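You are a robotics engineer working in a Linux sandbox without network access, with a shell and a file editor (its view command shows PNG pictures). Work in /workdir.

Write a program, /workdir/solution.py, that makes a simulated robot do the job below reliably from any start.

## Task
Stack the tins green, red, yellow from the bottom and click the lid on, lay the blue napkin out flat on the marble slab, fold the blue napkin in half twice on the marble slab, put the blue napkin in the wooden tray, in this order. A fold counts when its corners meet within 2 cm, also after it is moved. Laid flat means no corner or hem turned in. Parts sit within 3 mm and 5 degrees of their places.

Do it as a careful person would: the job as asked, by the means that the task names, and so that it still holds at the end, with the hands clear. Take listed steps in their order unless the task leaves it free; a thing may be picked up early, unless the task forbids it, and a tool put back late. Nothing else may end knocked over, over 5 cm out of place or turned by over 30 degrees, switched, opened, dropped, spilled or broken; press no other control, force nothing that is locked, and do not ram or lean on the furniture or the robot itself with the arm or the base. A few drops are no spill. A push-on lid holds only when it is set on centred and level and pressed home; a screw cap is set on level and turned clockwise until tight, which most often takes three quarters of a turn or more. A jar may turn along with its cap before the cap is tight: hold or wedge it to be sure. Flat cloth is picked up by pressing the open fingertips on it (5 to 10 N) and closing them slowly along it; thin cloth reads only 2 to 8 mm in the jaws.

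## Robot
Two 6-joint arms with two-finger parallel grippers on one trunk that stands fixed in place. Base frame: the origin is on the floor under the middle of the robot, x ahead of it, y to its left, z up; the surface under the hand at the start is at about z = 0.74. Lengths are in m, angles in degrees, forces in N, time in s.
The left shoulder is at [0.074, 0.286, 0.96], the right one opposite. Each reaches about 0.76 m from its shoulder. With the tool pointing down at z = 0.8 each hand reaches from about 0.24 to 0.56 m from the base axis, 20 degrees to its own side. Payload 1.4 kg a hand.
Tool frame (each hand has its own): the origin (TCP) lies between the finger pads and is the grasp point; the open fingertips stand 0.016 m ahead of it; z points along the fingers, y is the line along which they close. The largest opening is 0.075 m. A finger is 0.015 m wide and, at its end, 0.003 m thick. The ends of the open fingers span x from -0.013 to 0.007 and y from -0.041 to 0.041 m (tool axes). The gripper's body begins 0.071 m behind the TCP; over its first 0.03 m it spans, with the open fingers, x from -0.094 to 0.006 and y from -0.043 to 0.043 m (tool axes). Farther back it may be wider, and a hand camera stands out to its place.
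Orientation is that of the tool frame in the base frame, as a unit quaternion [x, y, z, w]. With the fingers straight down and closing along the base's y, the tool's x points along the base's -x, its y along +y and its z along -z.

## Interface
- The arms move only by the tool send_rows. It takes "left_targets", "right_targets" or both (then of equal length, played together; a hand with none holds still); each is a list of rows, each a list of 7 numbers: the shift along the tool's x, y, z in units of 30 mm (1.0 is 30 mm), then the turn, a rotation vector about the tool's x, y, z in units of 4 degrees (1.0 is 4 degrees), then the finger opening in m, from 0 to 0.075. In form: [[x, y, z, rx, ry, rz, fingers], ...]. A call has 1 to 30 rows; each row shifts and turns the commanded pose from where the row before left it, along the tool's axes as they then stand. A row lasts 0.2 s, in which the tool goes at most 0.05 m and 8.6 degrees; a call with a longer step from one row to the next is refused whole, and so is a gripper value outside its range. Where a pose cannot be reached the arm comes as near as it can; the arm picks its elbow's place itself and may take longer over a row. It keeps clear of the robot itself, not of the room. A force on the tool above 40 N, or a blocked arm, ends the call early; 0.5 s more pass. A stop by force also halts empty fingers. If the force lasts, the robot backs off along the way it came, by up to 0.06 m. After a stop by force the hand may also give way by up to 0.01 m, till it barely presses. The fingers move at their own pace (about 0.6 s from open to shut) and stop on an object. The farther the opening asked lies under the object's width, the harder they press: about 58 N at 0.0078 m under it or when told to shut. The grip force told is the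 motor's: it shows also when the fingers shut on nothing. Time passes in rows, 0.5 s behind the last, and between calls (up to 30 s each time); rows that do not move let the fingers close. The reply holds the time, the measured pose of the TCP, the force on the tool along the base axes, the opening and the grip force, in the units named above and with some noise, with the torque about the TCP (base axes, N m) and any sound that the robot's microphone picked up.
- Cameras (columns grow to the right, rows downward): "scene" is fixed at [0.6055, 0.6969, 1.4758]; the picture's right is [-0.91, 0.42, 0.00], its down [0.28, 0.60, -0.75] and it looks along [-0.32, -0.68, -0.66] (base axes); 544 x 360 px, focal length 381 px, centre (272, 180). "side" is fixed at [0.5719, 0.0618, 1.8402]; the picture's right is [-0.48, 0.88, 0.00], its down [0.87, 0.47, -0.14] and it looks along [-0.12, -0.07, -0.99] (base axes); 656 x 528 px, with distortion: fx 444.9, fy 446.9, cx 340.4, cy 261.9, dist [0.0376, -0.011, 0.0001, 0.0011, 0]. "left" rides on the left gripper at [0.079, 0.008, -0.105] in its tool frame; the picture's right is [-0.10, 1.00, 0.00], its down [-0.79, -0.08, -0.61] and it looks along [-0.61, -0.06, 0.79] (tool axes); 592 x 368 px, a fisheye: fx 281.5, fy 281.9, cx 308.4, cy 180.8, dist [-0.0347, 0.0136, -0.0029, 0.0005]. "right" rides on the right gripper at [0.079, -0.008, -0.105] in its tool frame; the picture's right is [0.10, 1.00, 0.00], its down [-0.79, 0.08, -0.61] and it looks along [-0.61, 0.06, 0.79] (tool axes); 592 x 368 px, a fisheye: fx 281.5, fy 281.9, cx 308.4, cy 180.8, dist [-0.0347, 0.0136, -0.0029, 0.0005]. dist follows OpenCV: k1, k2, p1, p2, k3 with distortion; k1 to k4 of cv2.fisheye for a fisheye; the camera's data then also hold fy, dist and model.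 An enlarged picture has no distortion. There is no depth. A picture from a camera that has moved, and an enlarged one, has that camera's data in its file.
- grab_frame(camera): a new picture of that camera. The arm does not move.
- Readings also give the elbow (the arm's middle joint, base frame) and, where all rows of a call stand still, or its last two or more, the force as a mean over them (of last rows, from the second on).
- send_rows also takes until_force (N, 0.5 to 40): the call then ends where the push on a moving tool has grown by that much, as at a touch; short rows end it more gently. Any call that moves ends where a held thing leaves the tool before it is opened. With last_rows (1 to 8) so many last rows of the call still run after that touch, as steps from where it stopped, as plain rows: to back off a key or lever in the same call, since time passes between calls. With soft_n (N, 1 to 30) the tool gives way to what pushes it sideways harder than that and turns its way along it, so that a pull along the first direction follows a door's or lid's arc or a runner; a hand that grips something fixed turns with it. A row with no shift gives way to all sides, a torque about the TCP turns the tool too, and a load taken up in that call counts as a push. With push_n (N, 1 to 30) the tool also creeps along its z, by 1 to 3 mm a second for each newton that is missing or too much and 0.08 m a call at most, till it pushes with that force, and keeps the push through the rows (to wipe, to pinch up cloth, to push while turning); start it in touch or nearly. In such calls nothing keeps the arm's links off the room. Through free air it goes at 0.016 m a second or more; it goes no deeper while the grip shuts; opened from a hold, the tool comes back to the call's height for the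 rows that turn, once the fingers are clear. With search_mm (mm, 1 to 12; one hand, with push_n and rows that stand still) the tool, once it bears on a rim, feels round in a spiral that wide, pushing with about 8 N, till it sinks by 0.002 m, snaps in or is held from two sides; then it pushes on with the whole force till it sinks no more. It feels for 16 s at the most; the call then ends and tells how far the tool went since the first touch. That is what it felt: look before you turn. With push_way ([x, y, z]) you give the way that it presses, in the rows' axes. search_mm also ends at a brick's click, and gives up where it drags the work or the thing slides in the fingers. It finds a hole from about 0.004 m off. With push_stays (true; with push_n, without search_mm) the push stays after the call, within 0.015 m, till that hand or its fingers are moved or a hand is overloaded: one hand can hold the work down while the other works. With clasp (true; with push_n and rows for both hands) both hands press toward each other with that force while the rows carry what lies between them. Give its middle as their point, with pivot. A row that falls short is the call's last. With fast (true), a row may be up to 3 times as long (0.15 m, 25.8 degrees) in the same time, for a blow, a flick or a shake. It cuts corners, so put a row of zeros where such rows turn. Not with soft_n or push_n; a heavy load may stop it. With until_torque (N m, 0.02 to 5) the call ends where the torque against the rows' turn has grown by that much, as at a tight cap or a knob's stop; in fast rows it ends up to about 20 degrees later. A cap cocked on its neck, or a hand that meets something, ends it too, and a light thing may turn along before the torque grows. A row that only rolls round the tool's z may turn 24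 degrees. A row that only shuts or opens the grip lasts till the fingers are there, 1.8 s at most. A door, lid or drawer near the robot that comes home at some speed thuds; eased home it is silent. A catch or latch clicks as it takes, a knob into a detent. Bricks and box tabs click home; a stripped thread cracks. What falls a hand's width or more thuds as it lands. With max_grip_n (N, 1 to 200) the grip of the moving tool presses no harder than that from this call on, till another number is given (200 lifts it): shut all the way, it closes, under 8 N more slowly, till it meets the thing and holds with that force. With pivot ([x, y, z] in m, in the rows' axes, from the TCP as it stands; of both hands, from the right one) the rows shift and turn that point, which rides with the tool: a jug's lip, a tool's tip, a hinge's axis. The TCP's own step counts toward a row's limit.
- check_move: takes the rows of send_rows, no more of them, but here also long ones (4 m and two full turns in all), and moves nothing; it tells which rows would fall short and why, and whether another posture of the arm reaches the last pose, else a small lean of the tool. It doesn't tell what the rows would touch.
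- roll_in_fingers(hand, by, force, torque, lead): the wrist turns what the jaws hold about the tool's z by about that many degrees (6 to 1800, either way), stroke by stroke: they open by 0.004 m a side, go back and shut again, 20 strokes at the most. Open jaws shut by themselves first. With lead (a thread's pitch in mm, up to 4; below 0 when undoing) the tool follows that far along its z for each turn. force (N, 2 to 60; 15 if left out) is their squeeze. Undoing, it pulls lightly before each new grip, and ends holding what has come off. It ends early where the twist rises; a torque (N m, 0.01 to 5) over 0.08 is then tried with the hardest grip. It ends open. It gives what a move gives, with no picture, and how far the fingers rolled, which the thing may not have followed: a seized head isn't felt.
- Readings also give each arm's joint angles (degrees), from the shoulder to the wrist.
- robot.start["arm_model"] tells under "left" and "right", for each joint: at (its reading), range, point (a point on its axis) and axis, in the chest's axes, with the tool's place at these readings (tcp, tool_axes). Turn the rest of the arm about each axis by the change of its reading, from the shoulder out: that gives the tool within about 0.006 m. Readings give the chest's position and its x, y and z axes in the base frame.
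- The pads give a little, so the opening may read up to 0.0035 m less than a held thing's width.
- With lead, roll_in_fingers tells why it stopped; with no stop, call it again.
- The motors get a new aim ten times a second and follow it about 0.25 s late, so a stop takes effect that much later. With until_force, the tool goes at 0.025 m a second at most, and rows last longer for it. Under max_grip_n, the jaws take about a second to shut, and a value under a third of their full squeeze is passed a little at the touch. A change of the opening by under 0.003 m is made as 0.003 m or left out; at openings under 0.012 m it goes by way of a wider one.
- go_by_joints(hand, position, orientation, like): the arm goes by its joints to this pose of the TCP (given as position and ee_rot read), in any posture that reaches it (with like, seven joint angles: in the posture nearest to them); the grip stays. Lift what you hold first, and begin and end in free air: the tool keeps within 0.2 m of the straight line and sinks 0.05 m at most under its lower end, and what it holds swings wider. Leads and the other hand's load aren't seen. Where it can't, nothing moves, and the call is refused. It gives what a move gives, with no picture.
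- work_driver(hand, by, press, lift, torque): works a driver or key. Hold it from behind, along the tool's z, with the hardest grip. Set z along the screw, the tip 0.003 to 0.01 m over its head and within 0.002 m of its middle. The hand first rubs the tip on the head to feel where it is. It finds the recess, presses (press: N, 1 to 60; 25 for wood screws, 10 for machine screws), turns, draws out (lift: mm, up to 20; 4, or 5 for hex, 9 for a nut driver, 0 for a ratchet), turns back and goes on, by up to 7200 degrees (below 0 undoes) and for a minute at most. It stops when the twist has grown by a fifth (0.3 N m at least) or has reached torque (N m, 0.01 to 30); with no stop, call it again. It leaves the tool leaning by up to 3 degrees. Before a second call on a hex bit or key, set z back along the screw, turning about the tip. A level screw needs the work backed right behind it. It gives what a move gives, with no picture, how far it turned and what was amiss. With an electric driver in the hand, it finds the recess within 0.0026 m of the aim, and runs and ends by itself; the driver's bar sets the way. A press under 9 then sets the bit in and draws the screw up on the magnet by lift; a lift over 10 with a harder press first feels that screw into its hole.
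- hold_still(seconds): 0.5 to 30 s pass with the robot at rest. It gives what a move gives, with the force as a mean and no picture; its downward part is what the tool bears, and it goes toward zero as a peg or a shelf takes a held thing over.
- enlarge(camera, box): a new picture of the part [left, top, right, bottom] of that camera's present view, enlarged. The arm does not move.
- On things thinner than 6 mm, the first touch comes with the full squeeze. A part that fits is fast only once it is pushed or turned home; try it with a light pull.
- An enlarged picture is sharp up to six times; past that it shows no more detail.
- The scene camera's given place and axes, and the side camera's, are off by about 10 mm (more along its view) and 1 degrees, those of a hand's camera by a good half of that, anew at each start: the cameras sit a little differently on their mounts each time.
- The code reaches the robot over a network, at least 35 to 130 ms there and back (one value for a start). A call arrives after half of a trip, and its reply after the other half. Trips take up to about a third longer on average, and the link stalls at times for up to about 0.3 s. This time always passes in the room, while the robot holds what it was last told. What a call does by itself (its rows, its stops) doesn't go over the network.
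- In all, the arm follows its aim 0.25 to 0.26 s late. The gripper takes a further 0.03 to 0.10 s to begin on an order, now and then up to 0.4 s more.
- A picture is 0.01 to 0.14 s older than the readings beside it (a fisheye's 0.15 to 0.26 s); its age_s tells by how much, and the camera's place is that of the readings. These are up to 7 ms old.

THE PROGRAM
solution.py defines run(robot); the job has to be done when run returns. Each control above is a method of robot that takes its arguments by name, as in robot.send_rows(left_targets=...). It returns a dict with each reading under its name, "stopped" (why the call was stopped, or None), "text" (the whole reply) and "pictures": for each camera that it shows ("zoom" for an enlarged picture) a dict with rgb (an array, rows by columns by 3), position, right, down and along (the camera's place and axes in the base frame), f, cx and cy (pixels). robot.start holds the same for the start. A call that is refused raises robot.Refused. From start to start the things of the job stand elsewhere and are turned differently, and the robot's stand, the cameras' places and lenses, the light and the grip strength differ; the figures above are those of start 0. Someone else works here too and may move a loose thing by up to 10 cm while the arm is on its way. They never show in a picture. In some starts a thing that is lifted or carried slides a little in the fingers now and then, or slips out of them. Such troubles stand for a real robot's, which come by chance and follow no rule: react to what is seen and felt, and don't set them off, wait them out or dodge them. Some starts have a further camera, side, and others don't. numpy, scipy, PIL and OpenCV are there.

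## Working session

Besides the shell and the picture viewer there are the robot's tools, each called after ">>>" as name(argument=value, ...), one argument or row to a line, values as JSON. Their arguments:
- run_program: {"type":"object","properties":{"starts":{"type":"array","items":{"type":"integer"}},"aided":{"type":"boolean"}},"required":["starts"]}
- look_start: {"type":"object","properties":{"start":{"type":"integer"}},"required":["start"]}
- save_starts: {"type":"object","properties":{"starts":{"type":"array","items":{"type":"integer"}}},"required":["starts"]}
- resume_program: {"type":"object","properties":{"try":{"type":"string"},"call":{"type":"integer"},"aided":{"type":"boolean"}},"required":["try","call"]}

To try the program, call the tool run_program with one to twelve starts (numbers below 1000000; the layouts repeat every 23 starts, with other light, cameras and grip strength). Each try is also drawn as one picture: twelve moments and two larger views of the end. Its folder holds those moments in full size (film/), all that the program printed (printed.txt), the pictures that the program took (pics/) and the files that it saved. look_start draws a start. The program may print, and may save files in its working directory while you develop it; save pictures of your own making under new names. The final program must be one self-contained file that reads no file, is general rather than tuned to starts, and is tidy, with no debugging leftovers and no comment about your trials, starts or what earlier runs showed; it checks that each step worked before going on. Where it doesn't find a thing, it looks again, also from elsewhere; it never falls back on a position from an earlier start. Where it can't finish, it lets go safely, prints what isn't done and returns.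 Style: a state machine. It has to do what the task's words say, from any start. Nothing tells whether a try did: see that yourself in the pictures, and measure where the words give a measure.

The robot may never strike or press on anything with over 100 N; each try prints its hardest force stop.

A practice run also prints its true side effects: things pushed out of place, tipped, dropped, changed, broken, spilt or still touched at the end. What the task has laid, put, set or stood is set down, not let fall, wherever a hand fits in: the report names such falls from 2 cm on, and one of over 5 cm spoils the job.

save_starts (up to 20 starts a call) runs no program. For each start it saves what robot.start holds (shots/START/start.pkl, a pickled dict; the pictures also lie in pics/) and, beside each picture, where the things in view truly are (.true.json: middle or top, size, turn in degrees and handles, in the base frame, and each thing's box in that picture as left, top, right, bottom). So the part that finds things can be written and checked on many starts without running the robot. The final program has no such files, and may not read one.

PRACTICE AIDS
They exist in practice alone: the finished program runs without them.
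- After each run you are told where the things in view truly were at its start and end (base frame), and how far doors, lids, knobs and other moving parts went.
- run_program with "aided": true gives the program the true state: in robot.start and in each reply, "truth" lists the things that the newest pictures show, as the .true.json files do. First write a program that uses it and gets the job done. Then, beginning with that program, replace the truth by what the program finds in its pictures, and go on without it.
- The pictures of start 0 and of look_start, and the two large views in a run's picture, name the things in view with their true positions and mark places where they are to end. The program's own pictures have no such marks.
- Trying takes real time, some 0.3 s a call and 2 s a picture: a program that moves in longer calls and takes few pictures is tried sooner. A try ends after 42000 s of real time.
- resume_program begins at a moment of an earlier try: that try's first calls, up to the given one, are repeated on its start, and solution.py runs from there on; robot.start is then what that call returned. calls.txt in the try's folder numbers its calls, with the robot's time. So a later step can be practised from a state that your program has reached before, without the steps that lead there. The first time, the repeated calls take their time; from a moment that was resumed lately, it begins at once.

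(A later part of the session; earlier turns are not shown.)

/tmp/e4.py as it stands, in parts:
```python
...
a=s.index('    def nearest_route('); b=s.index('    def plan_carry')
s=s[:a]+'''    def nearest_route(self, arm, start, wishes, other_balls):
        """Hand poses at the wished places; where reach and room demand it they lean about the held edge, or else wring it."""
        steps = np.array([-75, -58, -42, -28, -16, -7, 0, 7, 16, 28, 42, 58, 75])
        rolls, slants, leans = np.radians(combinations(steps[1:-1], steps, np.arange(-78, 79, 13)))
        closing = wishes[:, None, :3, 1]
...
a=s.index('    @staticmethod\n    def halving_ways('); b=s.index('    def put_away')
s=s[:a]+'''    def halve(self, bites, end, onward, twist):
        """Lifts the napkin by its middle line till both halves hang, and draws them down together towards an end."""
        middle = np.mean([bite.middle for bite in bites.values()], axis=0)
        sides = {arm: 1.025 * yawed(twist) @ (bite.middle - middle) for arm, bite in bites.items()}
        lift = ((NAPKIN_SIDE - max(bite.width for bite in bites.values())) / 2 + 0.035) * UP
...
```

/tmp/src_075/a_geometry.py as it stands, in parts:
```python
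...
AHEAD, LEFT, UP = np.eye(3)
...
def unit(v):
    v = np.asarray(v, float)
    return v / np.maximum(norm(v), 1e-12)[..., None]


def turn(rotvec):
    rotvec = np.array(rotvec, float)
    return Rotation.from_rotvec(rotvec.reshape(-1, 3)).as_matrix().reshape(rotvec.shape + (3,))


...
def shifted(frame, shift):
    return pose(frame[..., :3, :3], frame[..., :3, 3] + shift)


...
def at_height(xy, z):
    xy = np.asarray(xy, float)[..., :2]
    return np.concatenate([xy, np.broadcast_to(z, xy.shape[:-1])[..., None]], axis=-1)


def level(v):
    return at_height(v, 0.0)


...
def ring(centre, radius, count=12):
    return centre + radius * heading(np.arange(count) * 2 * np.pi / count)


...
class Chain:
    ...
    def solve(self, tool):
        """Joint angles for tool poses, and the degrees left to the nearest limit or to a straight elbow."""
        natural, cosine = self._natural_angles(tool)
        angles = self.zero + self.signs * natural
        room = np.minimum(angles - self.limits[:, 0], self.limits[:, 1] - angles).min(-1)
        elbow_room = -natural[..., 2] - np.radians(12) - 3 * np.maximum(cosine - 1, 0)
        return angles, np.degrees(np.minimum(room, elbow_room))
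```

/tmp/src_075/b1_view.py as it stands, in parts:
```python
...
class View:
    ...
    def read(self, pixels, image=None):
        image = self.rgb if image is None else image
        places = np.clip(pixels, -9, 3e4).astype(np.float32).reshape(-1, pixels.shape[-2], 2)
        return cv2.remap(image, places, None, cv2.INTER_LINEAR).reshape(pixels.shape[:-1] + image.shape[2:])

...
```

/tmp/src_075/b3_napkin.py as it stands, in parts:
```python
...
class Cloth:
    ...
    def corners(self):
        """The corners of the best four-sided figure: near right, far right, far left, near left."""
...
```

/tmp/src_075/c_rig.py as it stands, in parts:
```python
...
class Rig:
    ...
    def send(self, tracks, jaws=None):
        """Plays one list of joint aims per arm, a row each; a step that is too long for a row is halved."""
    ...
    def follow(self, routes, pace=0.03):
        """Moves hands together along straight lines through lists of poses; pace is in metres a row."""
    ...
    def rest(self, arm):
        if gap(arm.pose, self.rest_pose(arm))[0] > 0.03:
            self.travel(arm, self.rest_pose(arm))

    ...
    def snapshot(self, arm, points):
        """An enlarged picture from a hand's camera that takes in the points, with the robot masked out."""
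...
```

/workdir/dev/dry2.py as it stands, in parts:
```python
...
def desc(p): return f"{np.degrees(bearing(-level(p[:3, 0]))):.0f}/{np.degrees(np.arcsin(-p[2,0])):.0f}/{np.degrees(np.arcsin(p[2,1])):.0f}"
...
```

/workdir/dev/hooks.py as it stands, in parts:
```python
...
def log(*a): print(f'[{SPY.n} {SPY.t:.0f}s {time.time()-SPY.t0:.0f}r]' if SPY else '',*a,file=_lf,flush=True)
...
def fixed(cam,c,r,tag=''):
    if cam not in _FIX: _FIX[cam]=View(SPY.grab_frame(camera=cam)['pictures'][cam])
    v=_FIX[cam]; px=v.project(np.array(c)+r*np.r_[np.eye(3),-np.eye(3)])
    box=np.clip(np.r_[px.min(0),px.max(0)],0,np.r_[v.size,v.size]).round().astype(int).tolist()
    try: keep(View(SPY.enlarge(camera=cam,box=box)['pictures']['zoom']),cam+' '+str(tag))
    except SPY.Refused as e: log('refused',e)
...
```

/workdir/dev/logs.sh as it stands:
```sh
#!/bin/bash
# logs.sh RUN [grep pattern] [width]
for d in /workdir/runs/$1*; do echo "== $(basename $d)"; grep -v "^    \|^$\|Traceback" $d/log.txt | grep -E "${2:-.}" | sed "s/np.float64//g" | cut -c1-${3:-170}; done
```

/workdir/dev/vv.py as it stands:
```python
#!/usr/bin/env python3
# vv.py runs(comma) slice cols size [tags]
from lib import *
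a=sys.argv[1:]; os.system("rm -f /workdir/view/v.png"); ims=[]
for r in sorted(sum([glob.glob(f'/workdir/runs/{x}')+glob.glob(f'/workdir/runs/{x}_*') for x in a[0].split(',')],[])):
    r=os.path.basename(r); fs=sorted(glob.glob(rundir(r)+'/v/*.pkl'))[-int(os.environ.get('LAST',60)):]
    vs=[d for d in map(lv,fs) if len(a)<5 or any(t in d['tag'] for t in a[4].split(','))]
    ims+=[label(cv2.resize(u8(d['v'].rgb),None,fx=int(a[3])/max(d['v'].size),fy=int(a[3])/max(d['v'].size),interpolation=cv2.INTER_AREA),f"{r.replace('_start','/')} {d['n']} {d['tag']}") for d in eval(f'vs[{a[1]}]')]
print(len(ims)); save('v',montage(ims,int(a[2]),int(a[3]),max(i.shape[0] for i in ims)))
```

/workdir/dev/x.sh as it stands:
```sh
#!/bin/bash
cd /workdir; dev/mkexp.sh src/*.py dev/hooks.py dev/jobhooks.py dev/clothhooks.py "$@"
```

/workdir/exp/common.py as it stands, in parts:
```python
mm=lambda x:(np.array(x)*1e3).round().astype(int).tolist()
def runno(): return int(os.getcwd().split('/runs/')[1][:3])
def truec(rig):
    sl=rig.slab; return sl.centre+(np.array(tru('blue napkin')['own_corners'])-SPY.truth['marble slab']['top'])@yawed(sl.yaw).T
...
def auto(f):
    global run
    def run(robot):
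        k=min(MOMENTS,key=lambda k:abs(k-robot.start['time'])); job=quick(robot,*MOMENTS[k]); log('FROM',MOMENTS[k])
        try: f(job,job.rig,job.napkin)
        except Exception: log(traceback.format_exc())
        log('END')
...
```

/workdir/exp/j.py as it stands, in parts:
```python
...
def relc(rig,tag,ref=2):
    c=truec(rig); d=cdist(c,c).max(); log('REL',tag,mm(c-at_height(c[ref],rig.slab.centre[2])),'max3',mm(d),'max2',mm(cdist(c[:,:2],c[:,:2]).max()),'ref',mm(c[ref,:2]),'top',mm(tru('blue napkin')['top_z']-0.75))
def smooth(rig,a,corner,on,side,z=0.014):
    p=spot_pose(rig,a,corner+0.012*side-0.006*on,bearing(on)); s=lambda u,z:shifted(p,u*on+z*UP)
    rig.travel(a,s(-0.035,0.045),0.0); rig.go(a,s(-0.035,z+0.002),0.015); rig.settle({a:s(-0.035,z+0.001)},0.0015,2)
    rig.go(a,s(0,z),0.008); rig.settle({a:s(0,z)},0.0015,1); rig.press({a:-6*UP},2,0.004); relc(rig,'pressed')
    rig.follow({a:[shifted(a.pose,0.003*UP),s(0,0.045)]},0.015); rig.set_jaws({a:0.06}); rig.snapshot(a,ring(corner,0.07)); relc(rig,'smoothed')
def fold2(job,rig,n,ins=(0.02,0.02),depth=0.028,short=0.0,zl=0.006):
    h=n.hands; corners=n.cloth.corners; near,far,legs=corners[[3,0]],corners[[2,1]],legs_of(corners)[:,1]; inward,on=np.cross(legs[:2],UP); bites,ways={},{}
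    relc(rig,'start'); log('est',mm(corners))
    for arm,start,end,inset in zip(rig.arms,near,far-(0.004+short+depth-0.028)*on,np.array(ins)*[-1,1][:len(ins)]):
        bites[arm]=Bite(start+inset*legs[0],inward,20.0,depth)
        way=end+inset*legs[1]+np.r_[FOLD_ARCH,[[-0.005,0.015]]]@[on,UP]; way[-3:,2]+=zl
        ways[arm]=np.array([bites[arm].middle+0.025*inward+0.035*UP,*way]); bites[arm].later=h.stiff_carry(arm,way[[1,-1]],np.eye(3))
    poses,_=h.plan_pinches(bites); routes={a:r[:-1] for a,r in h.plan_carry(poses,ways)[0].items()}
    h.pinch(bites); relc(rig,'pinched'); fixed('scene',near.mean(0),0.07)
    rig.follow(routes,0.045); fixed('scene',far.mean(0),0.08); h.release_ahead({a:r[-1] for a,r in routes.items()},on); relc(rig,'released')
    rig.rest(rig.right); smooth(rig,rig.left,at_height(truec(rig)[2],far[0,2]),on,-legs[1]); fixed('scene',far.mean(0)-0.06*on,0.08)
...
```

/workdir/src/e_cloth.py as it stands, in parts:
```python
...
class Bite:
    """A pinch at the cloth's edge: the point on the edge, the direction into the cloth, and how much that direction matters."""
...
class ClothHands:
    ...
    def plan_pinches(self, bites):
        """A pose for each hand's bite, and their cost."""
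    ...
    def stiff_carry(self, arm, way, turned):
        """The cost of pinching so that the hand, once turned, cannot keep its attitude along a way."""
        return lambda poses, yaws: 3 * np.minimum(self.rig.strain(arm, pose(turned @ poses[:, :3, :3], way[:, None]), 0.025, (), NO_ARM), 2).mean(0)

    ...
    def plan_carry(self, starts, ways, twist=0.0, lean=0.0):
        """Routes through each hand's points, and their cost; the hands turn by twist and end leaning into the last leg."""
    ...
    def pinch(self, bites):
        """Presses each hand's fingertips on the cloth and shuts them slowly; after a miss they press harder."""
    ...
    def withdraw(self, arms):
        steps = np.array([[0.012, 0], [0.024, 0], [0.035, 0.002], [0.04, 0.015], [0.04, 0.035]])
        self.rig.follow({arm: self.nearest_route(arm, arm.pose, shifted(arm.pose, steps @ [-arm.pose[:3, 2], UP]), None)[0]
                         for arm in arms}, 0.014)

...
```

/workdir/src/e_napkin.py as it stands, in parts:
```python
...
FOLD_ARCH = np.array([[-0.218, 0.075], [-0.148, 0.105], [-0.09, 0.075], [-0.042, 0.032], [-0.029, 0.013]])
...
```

View /workdir/view/v.png

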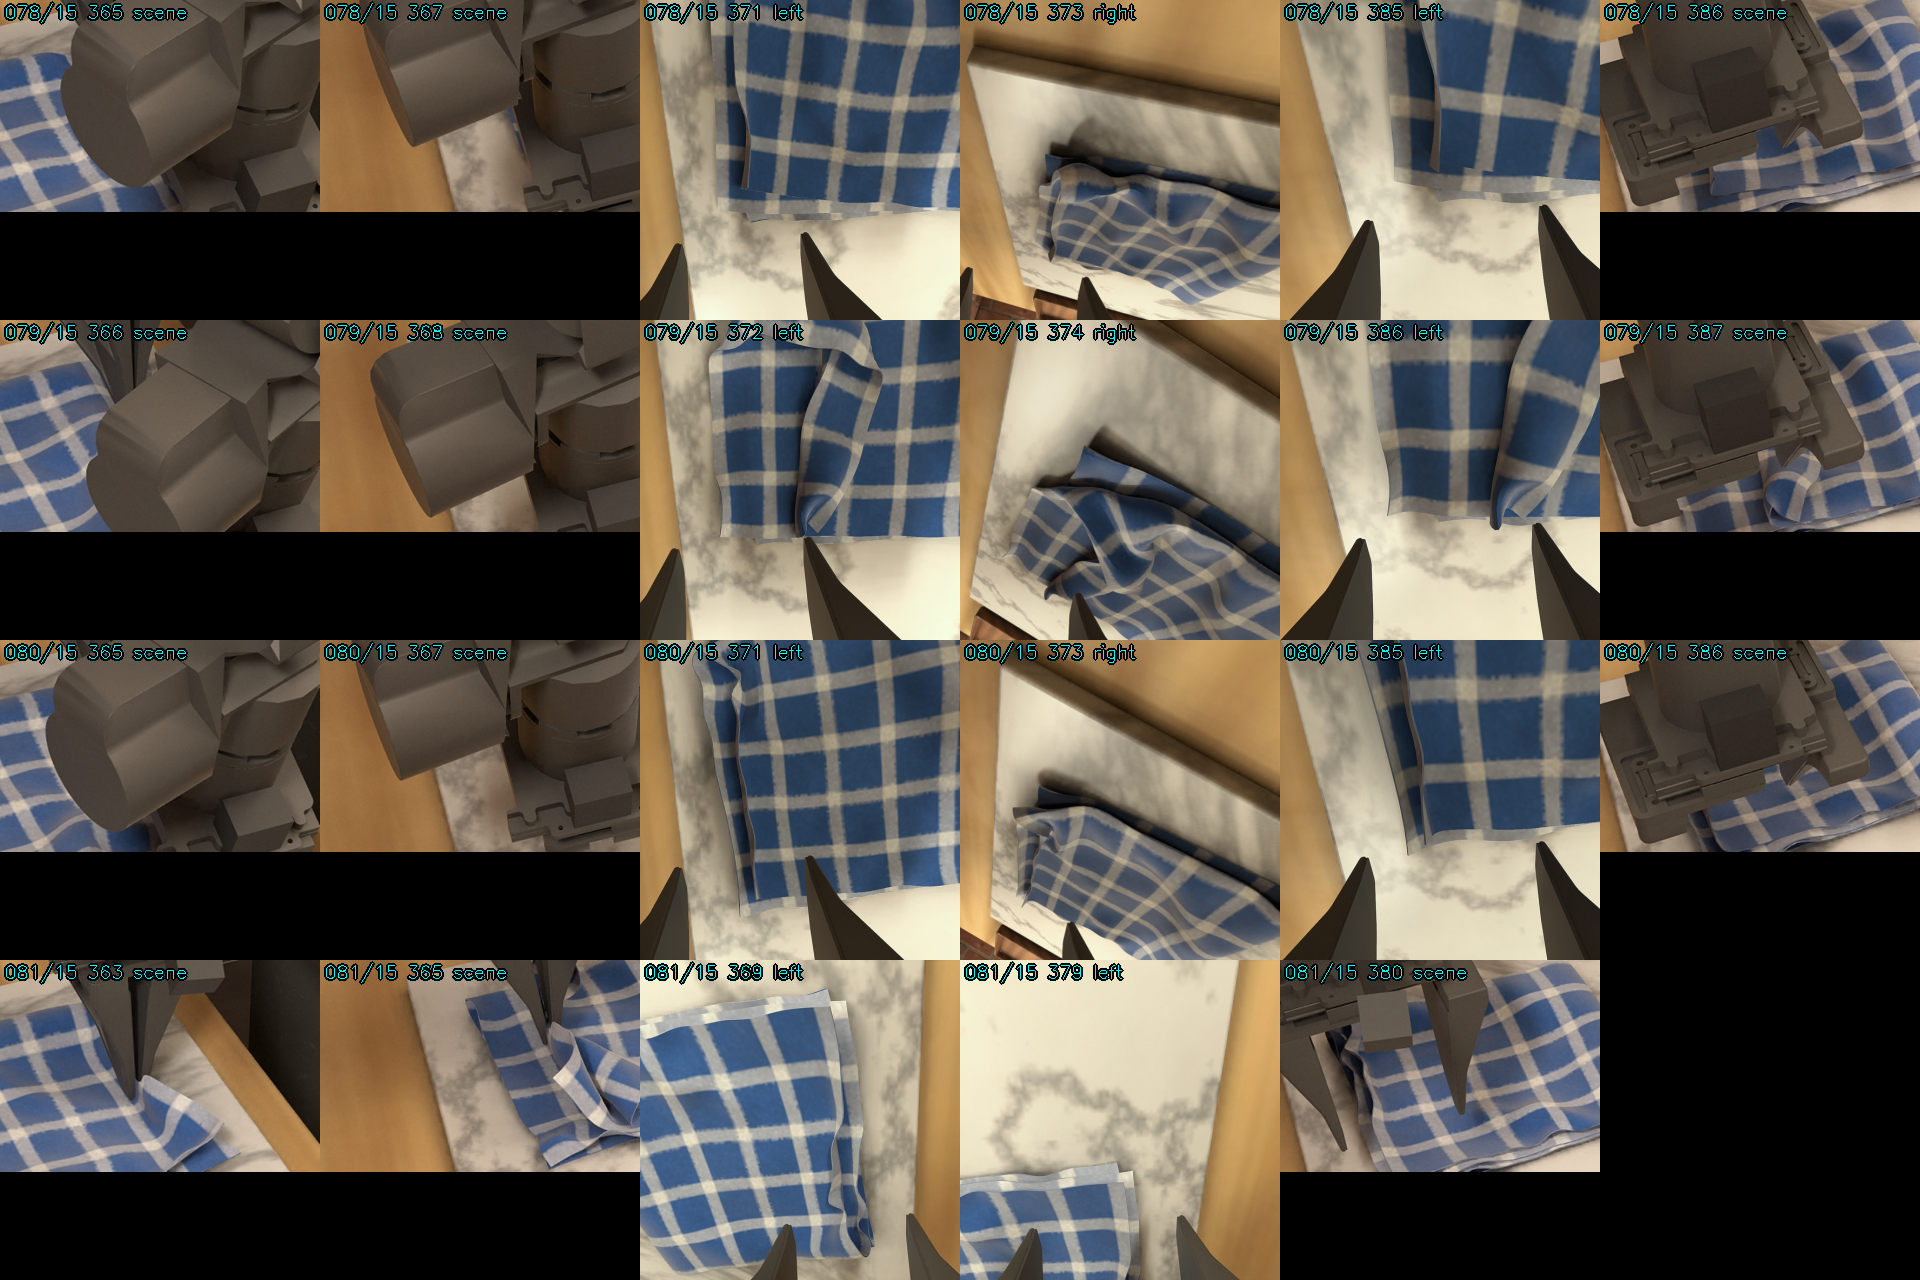

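```bash
cd /workdir && python3 - <<'EOF'
s=open('exp/j.py').read()
s=s[:s.index('def fold2')]
open('exp/common.py','a').write(s)
open('exp/j.py','w').write('''def fold3(job,rig,n,ins=0.075,lean=0,back=False,depth=0.028,short=0.0,zl=0.006,wide=0.048):
    h=n.hands; a=rig.left; corners=n.cloth.corners; near,far=corners[[3,0]],corners[[2,1]]; ref=1 if back else 2
    if back: near,far=far,near
    on=unit(far.mean(0)-near.mean(0)); side=np.cross(on,UP); side*=np.sign(side@(near[1]-near[0])); lean=np.radians(lean)
    b=Bite(near[0]+ins*unit(near[1]-near[0]),on,20.0,depth)
    way=far[0]-(0.004+short+depth-0.028)*on+ins*unit(far[1]-far[0])+FOLD_ARCH@[on,UP]; way[-2:,2]+=zl
    b.later=h.stiff_carry(a,way[[-1]],turn(lean*np.cross(UP,on)))
    poses,c1=h.plan_pinches({a:b}); routes,c2=h.plan_carry(poses,{a:[b.middle+0.025*on+0.035*UP,*way]},0,lean); log('est costs',c1,c2)
    h.pinch({a:b}); relc(rig,'pinched',ref)
    rig.follow(routes,0.045); fixed('scene',far.mean(0)-0.04*on,0.09); L=routes[a][-1]
    c=truec(rig); log('landed',mm(a.tip-L[:3,3]),desc(a.pose),mm((c-a.tip)))
    op=np.array([0,0,1,2,3])*wide/3; y=L[:3,1]*np.sign(L[:3,1]@on); k=1 if lean<0.6 else -0.5
    rig.send({a:a.solve(shifted(L,op[:,None]/2*(k*level(y)-(1 if lean<0.6 else 0.5)*y*UP)))[0]+a.aim-a.angles},{a:op}); h.holders=[]; relc(rig,'opened',ref); h.withdraw([a]); relc(rig,'released',ref)
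    rig.snapshot(a,ring(far.mean(0)-0.04*on,0.11))
    smooth(rig,a,at_height(truec(rig)[ref],far[0,2]),on,side); rig.rest(a); fixed('scene',far.mean(0)-0.06*on,0.08)
CASES={82:dict(ins=0.055),83:dict(lean=25),84:dict(back=True,lean=50),85:dict(back=True,lean=25,ins=0.055)}
auto(lambda j,r,n:(log('CASE',CASES[runno()]),fixed('scene',r.slab.centre,0.1),fold3(j,r,n,**CASES[runno()])))
''')
EOF
dev/x.sh exp/common.py exp/j.py; python3 -c "import solution"
```

```text
(no output)
```

>>> resume_program(
  try="077_start15",
  call=354,
  aided=true,
)

```text
start 15: the program ran to its end; ended at 525 s after 26 calls; force stops 0; side effects: none; picture: runs/082_start15/film.png
truly, at the start (base frame, m): green tiffin tin middle [0.295, 0.54, 0.763], turned -90.0 degrees; red tiffin tin middle [0.307, 0.056, 0.763], turned -113.0 degrees; yellow tiffin tin middle [0.277, 0.66, 0.763], turned 119.0 degrees; tiffin lid middle [0.272, -0.083, 0.754], turned 131.0 degrees; blue napkin middle [0.556, 0.024, 0.76], its own corners [[0.559, 0.053, 0.741], [0.631, -0.002, 0.742], [0.59, 0.061, 0.778], [0.464, 0.024, 0.741]], 21% lying open; marble slab top [0.41, 0.29, 0.75], turned -90.0 degrees; lunch tray top [0.468, 0.6, 0.745], turned -89.0 degrees; wooden tray middle [0.468, 0.6, 0.751], turned -89.0 degrees
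truly, at the end (base frame, m): green tiffin tin middle [0.295, 0.54, 0.763], turned -90.0 degrees; red tiffin tin middle [0.295, 0.541, 0.803], turned -43.0 degrees; yellow tiffin tin middle [0.295, 0.542, 0.843], turned 121.0 degrees; tiffin lid middle [0.295, 0.542, 0.874], turned -148.0 degrees; blue napkin middle [0.482, 0.228, 0.754], its own corners [[0.561, 0.3, 0.752], [0.555, 0.294, 0.764], [0.551, 0.303, 0.751], [0.553, 0.304, 0.751]], 25% lying open; marble slab top [0.41, 0.29, 0.75], turned -90.0 degrees; lunch tray top [0.468, 0.6, 0.745], turned -89.0 degrees; wooden tray middle [0.468, 0.6, 0.751], turned -89.0 degrees
```

>>> resume_program(
  try="077_start15",
  call=354,
  aided=true,
)

```text
start 15: the program ran to its end; ended at 527 s after 29 calls; force stops 0; side effects: none; picture: runs/083_start15/film.png
truly, at the start (base frame, m): green tiffin tin middle [0.295, 0.54, 0.763], turned -90.0 degrees; red tiffin tin middle [0.307, 0.056, 0.763], turned -113.0 degrees; yellow tiffin tin middle [0.277, 0.66, 0.763], turned 119.0 degrees; tiffin lid middle [0.272, -0.083, 0.754], turned 131.0 degrees; blue napkin middle [0.556, 0.024, 0.76], its own corners [[0.559, 0.053, 0.741], [0.631, -0.002, 0.742], [0.59, 0.061, 0.778], [0.464, 0.024, 0.741]], 21% lying open; marble slab top [0.41, 0.29, 0.75], turned -90.0 degrees; lunch tray top [0.468, 0.6, 0.745], turned -89.0 degrees; wooden tray middle [0.468, 0.6, 0.751], turned -89.0 degrees
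truly, at the end (base frame, m): green tiffin tin middle [0.295, 0.54, 0.763], turned -90.0 degrees; red tiffin tin middle [0.295, 0.541, 0.803], turned -43.0 degrees; yellow tiffin tin middle [0.295, 0.542, 0.843], turned 121.0 degrees; tiffin lid middle [0.295, 0.542, 0.874], turned -148.0 degrees; blue napkin middle [0.49, 0.228, 0.754], its own corners [[0.559, 0.309, 0.751], [0.555, 0.304, 0.764], [0.555, 0.305, 0.751], [0.557, 0.306, 0.752]], 25% lying open; marble slab top [0.41, 0.29, 0.75], turned -90.0 degrees; lunch tray top [0.468, 0.6, 0.745], turned -89.0 degrees; wooden tray middle [0.468, 0.6, 0.751], turned -89.0 degrees
```

>>> resume_program(
  try="077_start15",
  call=354,
  aided=true,
)

```text
start 15: the program ran to its end; ended at 525 s after 26 calls; force stops 0; side effects: none; picture: runs/084_start15/film.png
truly, at the start (base frame, m): green tiffin tin middle [0.295, 0.54, 0.763], turned -90.0 degrees; red tiffin tin middle [0.307, 0.056, 0.763], turned -113.0 degrees; yellow tiffin tin middle [0.277, 0.66, 0.763], turned 119.0 degrees; tiffin lid middle [0.272, -0.083, 0.754], turned 131.0 degrees; blue napkin middle [0.556, 0.024, 0.76], its own corners [[0.559, 0.053, 0.741], [0.631, -0.002, 0.742], [0.59, 0.061, 0.778], [0.464, 0.024, 0.741]], 21% lying open; marble slab top [0.41, 0.29, 0.75], turned -90.0 degrees; lunch tray top [0.468, 0.6, 0.745], turned -89.0 degrees; wooden tray middle [0.468, 0.6, 0.751], turned -89.0 degrees
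truly, at the end (base frame, m): green tiffin tin middle [0.295, 0.54, 0.763], turned -90.0 degrees; red tiffin tin middle [0.295, 0.541, 0.803], turned -43.0 degrees; yellow tiffin tin middle [0.295, 0.542, 0.843], turned 121.0 degrees; tiffin lid middle [0.295, 0.542, 0.874], turned -148.0 degrees; blue napkin middle [0.347, 0.233, 0.756], its own corners [[0.257, 0.3, 0.761], [0.249, 0.299, 0.751], [0.418, 0.327, 0.751], [0.342, 0.222, 0.767]], 29% lying open; marble slab top [0.41, 0.29, 0.75], turned -90.0 degrees; lunch tray top [0.468, 0.6, 0.745], turned -89.0 degrees; wooden tray middle [0.468, 0.6, 0.751], turned -89.0 degrees
```

>>> resume_program(
  try="077_start15",
  call=354,
  aided=true,
)

```text
start 15: the program ran to its end; ended at 526 s after 28 calls; force stops 0; side effects: none; picture: runs/085_start15/film.png
truly, at the start (base frame, m): green tiffin tin middle [0.295, 0.54, 0.763], turned -90.0 degrees; red tiffin tin middle [0.307, 0.056, 0.763], turned -113.0 degrees; yellow tiffin tin middle [0.277, 0.66, 0.763], turned 119.0 degrees; tiffin lid middle [0.272, -0.083, 0.754], turned 131.0 degrees; blue napkin middle [0.556, 0.024, 0.76], its own corners [[0.559, 0.053, 0.741], [0.631, -0.002, 0.742], [0.59, 0.061, 0.778], [0.464, 0.024, 0.741]], 21% lying open; marble slab top [0.41, 0.29, 0.75], turned -90.0 degrees; lunch tray top [0.468, 0.6, 0.745], turned -89.0 degrees; wooden tray middle [0.468, 0.6, 0.751], turned -89.0 degrees
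truly, at the end (base frame, m): green tiffin tin middle [0.295, 0.54, 0.763], turned -90.0 degrees; red tiffin tin middle [0.295, 0.541, 0.803], turned -43.0 degrees; yellow tiffin tin middle [0.295, 0.542, 0.843], turned 121.0 degrees; tiffin lid middle [0.295, 0.542, 0.874], turned -148.0 degrees; blue napkin middle [0.325, 0.224, 0.755], its own corners [[0.259, 0.299, 0.761], [0.252, 0.298, 0.751], [0.263, 0.288, 0.76], [0.253, 0.284, 0.759]], 25% lying open; marble slab top [0.41, 0.29, 0.75], turned -90.0 degrees; lunch tray top [0.468, 0.6, 0.745], turned -89.0 degrees; wooden tray middle [0.468, 0.6, 0.751], turned -89.0 degrees
```

```bash
cd /workdir; for r in 082 083 084 085; do dev/logs.sh $r "CASE|drawn|REL (pin|rel|smo)|landed|REPLY|Error|Refused|Setback" 200; done; cd dev; python3 vv.py 082,083,084,085 1: 8 240
```

```text
== 082_start15
[354 492s 0r] CASE {'ins': 0.055}
[362 502s 26r]   drawn [('left', 4.2, [14, 3, 2], 'yaw -90 z [ 0.01  0.01 -1.  ]')]
[362 502s 26r] REL pinched [[-294, -6, 27], [-303, -16, 1], [0, 0, 1], [-3, -1, 2]] max3 303 max2 303 ref [553, 305] top 27
[364 505s 39r] landed [-1, -1, 4] yaw -90 z [ 0.04  0.   -1.  ] [[-5, 47, 24], [-28, 33, -1], [26, 58, -22], [27, 57, -22]]
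[366 509s 49r] REL released [[9, -6, 3], [3, -11, 19], [0, 0, 1], [1, -1, 1]] max3 21 max2 11 ref [553, 305] top 34
[378 521s 76r] REL smoothed [[10, -3, 2], [4, -9, 14], [0, 0, 1], [2, 1, 1]] max3 17 max2 10 ref [552, 305] top 34
== 083_start15
[354 492s 0r] CASE {'lean': 25}
[364 503s 26r]   drawn [('left', 3.5, [19, -4, 6], 'yaw -75 z [ 0.19 -0.65 -0.74]')]
[364 503s 26r] REL pinched [[-302, -9, 17], [-312, -18, 1], [0, 0, 1], [-3, 0, 2]] max3 313 max2 313 ref [554, 305] top 23
[366 507s 43r] landed [1, -1, 1] yaw -64 z [ 0.11 -0.59 -0.8 ] [[-28, 68, 23], [-48, 46, -12], [25, 80, -19], [25, 79, -18]]
[368 510s 55r] REL released [[4, 1, 1], [0, -2, 19], [0, 0, 1], [2, -1, 1]] max3 19 max2 5 ref [556, 307] top 32
[381 523s 87r] REL smoothed [[4, 4, 1], [0, -1, 14], [0, 0, 1], [2, 1, 2]] max3 14 max2 6 ref [556, 307] top 32
== 084_start15
[354 492s 0r] CASE {'back': True, 'lean': 50}
[363 503s 24r]   drawn [('left', 1.8, [-13, 0, 3], 'yaw -90 z [ 0. -0. -1.]')]
[363 503s 24r] REL pinched [[8, 1, 11], [0, 0, 1], [312, 2, 1], [312, -5, 1]] max3 312 max2 312 ref [251, 301] top 18
[365 506s 39r] landed [0, -1, 3] yaw -89 z [ 0.38  0.13 -0.92] [[-26, 75, -11], [-33, 74, -21], [136, 102, -21], [52, 1, 4]]
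[367 510s 51r] REL released [[8, 1, 11], [0, 0, 1], [169, 28, 1], [93, -77, 17]] max3 171 max2 171 ref [250, 301] top 38
[378 520s 68r] REL smoothed [[-161, -27, 11], [-169, -28, 1], [0, 0, 1], [-76, -105, 17]] max3 171 max2 171 ref [419, 329] top 38
== 085_start15
[354 492s 0r] CASE {'back': True, 'lean': 25, 'ins': 0.055}
[363 503s 33r]   drawn [('left', 2.1, [-15, 10, 3], 'yaw -90 z [ 0.    0.21 -0.98]')]
[363 503s 33r] REL pinched [[7, 1, 11], [0, 0, 1], [304, -7, 11], [299, -12, 29]] max3 304 max2 304 ref [254, 300] top 30
[365 506s 50r] landed [-1, -2, 2] yaw -89 z [ 0.17  0.21 -0.96] [[-23, 55, -9], [-30, 54, -20], [-8, 35, -1], [-22, 18, 3]]
[367 510s 65r] REL released [[7, 1, 11], [0, 0, 1], [17, -10, 16], [10, -17, 17]] max3 25 max2 20 ref [253, 300] top 32
[380 522s 102r] REL smoothed [[-4, 11, 11], [-11, 10, 1], [0, 0, 10], [-10, -4, 9]] max3 17 max2 16 ref [264, 290] top 26
16
```

View /workdir/view/v.png

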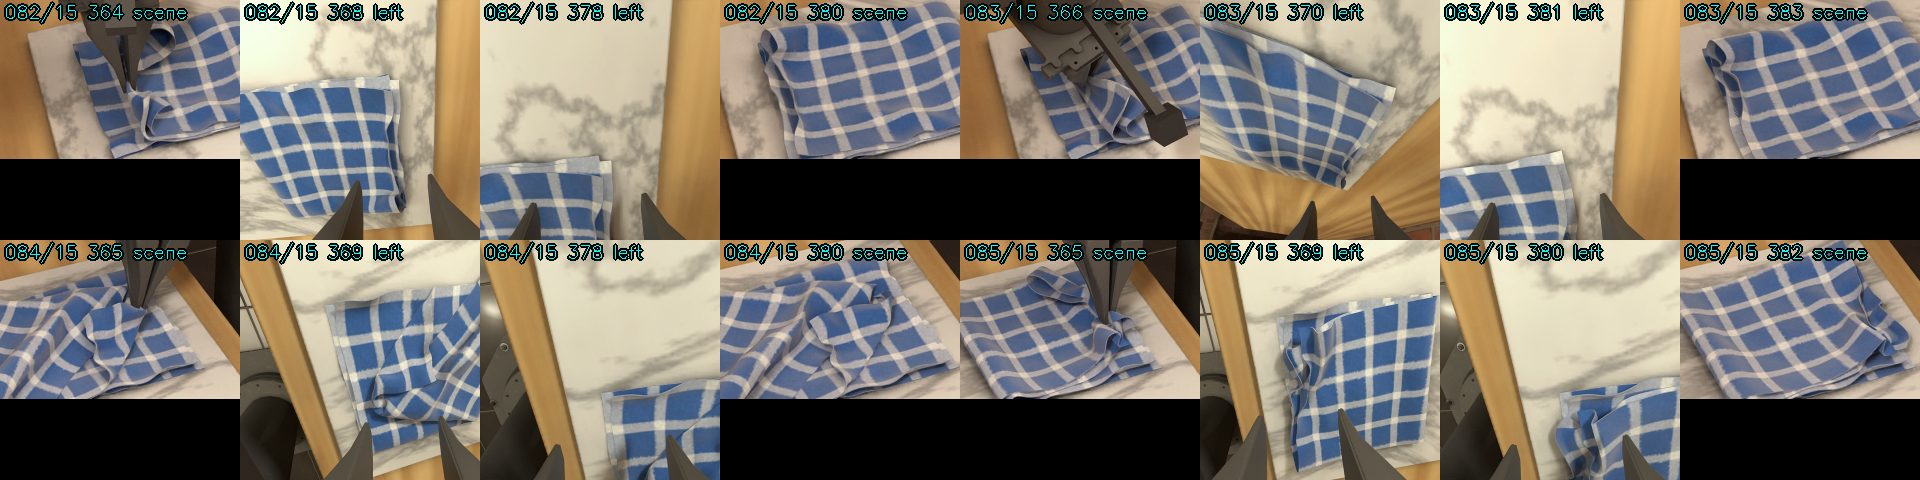

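```bash
cd /workdir && cat src/b1_view.py | sed -n 1,110p; cat dev/dry.py; grep -n "def put_away" -A22 /tmp/src_055/e_napkin.py
```

```text
# ---------------------------------------------------------------- pictures

class View:
    """A picture with its lens and the pose from which it was taken."""

    def __init__(self, picture, balance=(1, 1, 1)):
        self.rgb = np.asarray(picture["rgb"] * np.asarray(balance), np.float32)
        self.glare = 240 * balance[0]
        self.size = np.array(self.rgb.shape[1::-1])
        self.focal = np.array([picture["f"], picture.get("fy", picture["f"])])
        self.centre = np.array([picture["cx"], picture["cy"]]) - 0.5
        self.fisheye = [*picture["dist"][::-1], 1] if picture.get("model") == "fisheye" else None
        axes = np.c_[picture["right"], picture["down"], picture["along"]]
        self.frame = pose(turn(rotvec_of(axes)), picture["position"])
        self.free = np.ones(self.rgb.shape[:2], np.uint8)

    @property
    def eye(self):
        return self.frame[:3, 3]

    def pixels(self, local):
        if self.fisheye is None:
            return local[..., :2] / np.maximum(local[..., 2:], 1e-3) * self.focal + self.centre
        angle = np.arctan2(norm(local[..., :2]), local[..., 2])
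        bent = angle * np.polyval(self.fisheye, angle ** 2)
        return unit(local[..., :2]) * bent[..., None] * self.focal + self.centre

    def project(self, points):
        return self.pixels(apply(inverse(self.frame), points))

    def rays(self, pixels):
        """Directions in the camera's axes."""
        plane = (np.asarray(pixels, float) - self.centre) / self.focal
        if self.fisheye is None:
            return unit(at_height(plane, 1.0))
        angles = np.linspace(0, 1.5, 400)
        angle = np.interp(norm(plane), angles * np.polyval(self.fisheye, angles ** 2), angles)
        return at_height(unit(plane) * np.sin(angle)[..., None], np.cos(angle))

    def read(self, pixels, image=None):
        image = self.rgb if image is None else image
        places = np.clip(pixels, -9, 3e4).astype(np.float32).reshape(-1, pixels.shape[-2], 2)
        return cv2.remap(image, places, None, cv2.INTER_LINEAR).reshape(pixels.shape[:-1] + image.shape[2:])

    def sample(self, points, image=None):
        return self.read(self.project(points), image)

    def shows(self, points):
        return self.sample(points, self.free) > 0

    def cover(self, points):
        """Marks what lies behind the convex body with these corners as hidden."""
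        local = apply(inverse(self.frame), points)
        local = local[local[:, 2] > 0.01]
        if len(local) > 2:
            cv2.fillConvexPoly(self.free, cv2.convexHull(self.pixels(local).round().astype(np.int32)), 0)


class Plan:
    """A square grid on a level plane, for looking at pictures from above."""

    def __init__(self, centre, reach, cell):
        self.cell = cell
        self.origin = np.asarray(centre) - [reach, reach, 0]
        count = int(round(2 * reach / cell)) + 1
        self.points = self.place(np.dstack(np.meshgrid(np.arange(count), np.arange(count))))

    def place(self, cells):
        return self.origin + level(np.asarray(cells) * self.cell)

    def cells(self, points):
        return (points - self.origin)[..., :2] / self.cell

    def best(self, score):
        return self.points[np.unravel_index(np.argmax(score), score.shape)]


def peak_offset(before, peak, after):
    """Where the parabola through three samples has its top, from the middle one."""
    return 0.5 * (before - after) / np.minimum(before - 2 * peak + after, -1e-9)


# ---------------------------------------------------------------- the slab and the fingertips

def looks_like_marble(rgb):
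    red, green, blue = np.moveaxis(rgb, -1, 0)
    return (blue > 0.64 * red) & (blue < 1.1 * red) & (green > 105) & (green > 0.8 * red)


def looks_like_wood(rgb):
    red, green, blue = np.moveaxis(rgb, -1, 0)
    return (blue < 0.62 * red) & (red > 70) & (green > 0.58 * red) & (green < 0.95 * red)


def best_square(plan, votes, side):
    """The square with most votes inside and fewest around it, after its score (1 at best)."""
    best = (-np.inf, None)
    for yaw in np.radians(np.arange(-45, 45, 3)):
        patch = Plan(np.zeros(3), round(0.9 * side / plan.cell) * plan.cell, plan.cell)
        beyond = Square(np.zeros(3), yaw, side).beyond(patch.points)
        inside, around = beyond < 0, (beyond >= 0) & (beyond < 0.08 * side)
        score = cv2.filter2D(votes, -1, (inside / inside.sum() - around / around.sum()) / 2)
        if score.max() > best[0]:
            best = (score.max(), Square(plan.best(score), yaw, side))
    return best


def find_slab(view):
import sys,time; sys.path.insert(0,'/workdir/dev')
from lib import *
import lib
def send(s,tracks,jaws=None):
    for a,t in tracks.items():
        P=a.chain.forward(np.array([a.aim,*t])); w,an=gap(P[:-1],P[1:])
        if w.max()>0.049 or an.max()>8.5: print('STEP',w.max().round(3),an.max().round(1),end=' ')
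        a.aim=a.angles=t[-1]; a.jaw=np.ravel((jaws or {}).get(a,a.jaw))[-1]; a.opening=max(a.jaw,0.002)
Rig.send=send
class PV:
    glare=225
    def __init__(s,poly): s.poly=np.array(poly)
    def shows(s,p): return np.ones(p.shape[:-1],bool)
    def sample(s,p):
        m=np.ones(p.shape[:-1],bool)
        for a,b in zip(s.poly,np.roll(s.poly,-1,0)): m&=(p-a)@np.cross(UP,b-a)>0
        st=(((p@yawed(bearing(s.poly[-1]-s.poly[-2])))[...,:2]%0.0344)<0.008).any(-1)
        return np.where((m&~st)[...,None],np.float32([50,80,130]),np.where(m[...,None],np.float32([150,150,150]),np.float32([175,130,70])))
def setc(n,c,poly):
    pl=Plan(c,0.33,0.001); pl.points=n.rig.on_surface(pl.points); n.cloth=Cloth(pl,[PV(c+level(poly))])
def rect(a,b): return np.array([[-a,-b],[a,-b],[a,b],[-a,b]])/2
SH=[None]
Napkin.observe=lambda n,c,r=0: setc(n,c,SH[0])
Napkin.drift=lambda n,a,c,e: np.zeros(3)
for name in ('plan_carry',):
    def w(f): 
        def g(*a,**k): r=f(*a,**k); print(f'c{r[1]:.1f}',end=' '); return r
        return g
    setattr(ClothHands,name,w(getattr(ClothHands,name)))
_p=ClothHands.pinch
def pinch(h,b): print(f'p{h.plan_pinches(b)[1]:.1f}',end=' '); _p(h,b)
ClothHands.pinch=pinch
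def do(name,f,shape):
    SH[0]=shape; t=time.time(); print('|',name,end=' ')
    try: f()
    except Setback as e: print('SETBACK',e,end=' ')
if __name__=='__main__':
  for s in map(int,sys.argv[1:]):
    rig,T=fake(s); n=Napkin(rig); print(s,rig.slab.centre[:2].round(2),end=' ')
    setc(n,at_height(T['blue napkin']['centre'],0.74),rect(0.16,0.11))
    do('draw',n.draw_out,[[0,-0.25],[0.07,0.03],[0.0,0.11],[-0.07,0.03]])
    do('stretch',n.stretch,[[0.1,-0.22],[0.1,0.14],[0.025,0.21],[-0.153,-0.042]])
    do('flat',n.lay_flat,rect(0.31,0.31)); print(n.is_flat(),end='')
    for sg in (1,-1):
        setc(n,rig.slab.centre,sg*np.array([[-.155,-.155],[.155,-.155],[.155,.1],[.1,.155],[-.155,.155]])); do('scr',n.scrape,rect(0.31,0.31))
    setc(n,n.home,rect(.31,.31)); do('f1',n.fold_once,rect(0.155,0.31)); do('f2',n.fold_twice,rect(0.155,0.155)); n.tray=Square(at_height(T.get('wooden tray',dict(centre=rig.slab.centre+[0.15,0.32,0]))['centre'],0.762),0.05,TRAY_SIDE); do('put',n.put_away,rect(0.155,0.155)); print(flush=True)
278:    def put_away(self):
279-        """Pinches the packet across its last fold and draws it over the rim, that fold first."""
280-        rig, tray = self.rig, self.tray
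281-        arm, corners = rig.nearer(tray.centre), self.cloth.corners()
282-        onward = max(tray.outward(np.arange(4)), key=lambda out: out @ (tray.centre - rig.slab.centre))
283-        edge = max((corners + np.roll(corners, 1, 0)) / 2, key=lambda middle: middle @ onward)
284-        spoke = edge - corners.mean(0)
285-        twist = wrap(bearing(onward) - bearing(spoke))
286-        end = at_height(tray.centre + (norm(spoke) - 0.02) * onward, rig.table + TRAY_FLOOR + 0.01)
287-        way = end + np.array([[-0.26, 0.025], [-0.2, 0.045], [-0.14, 0.055], [-0.09, 0.05], [-0.045, 0.035], [0, 0]]) @ [onward, UP]
288-        way = way[(way - edge) @ onward >= min((end - edge) @ onward, 0)]
289-        bite = Bite.astride(edge - 0.022 * unit(spoke), unit(np.cross(UP, spoke)), 0.05)
290-        bite.later = self.hands.stiff_carry(arm, way, yawed(twist))
291-        rig.rest(rig.other(arm))
292-        self.hands.pinch({arm: bite})
293-        self.hands.carry({arm: [arm.tip + 0.02 * UP + 0.01 * onward, *way]}, twist, 0.0, 0.015)
294-        self.hands.release([arm])
295-        self.observe(tray.centre, 0.16)
296-
297-    def turn_packet(self):
298-        """Turns the packet's last fold towards the tray."""
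299-        rig, tray, skew = self.rig, self.tray, self.skew()
300-        onward = max(tray.outward(np.arange(4)), key=lambda out: out @ (tray.centre - rig.slab.centre))
```

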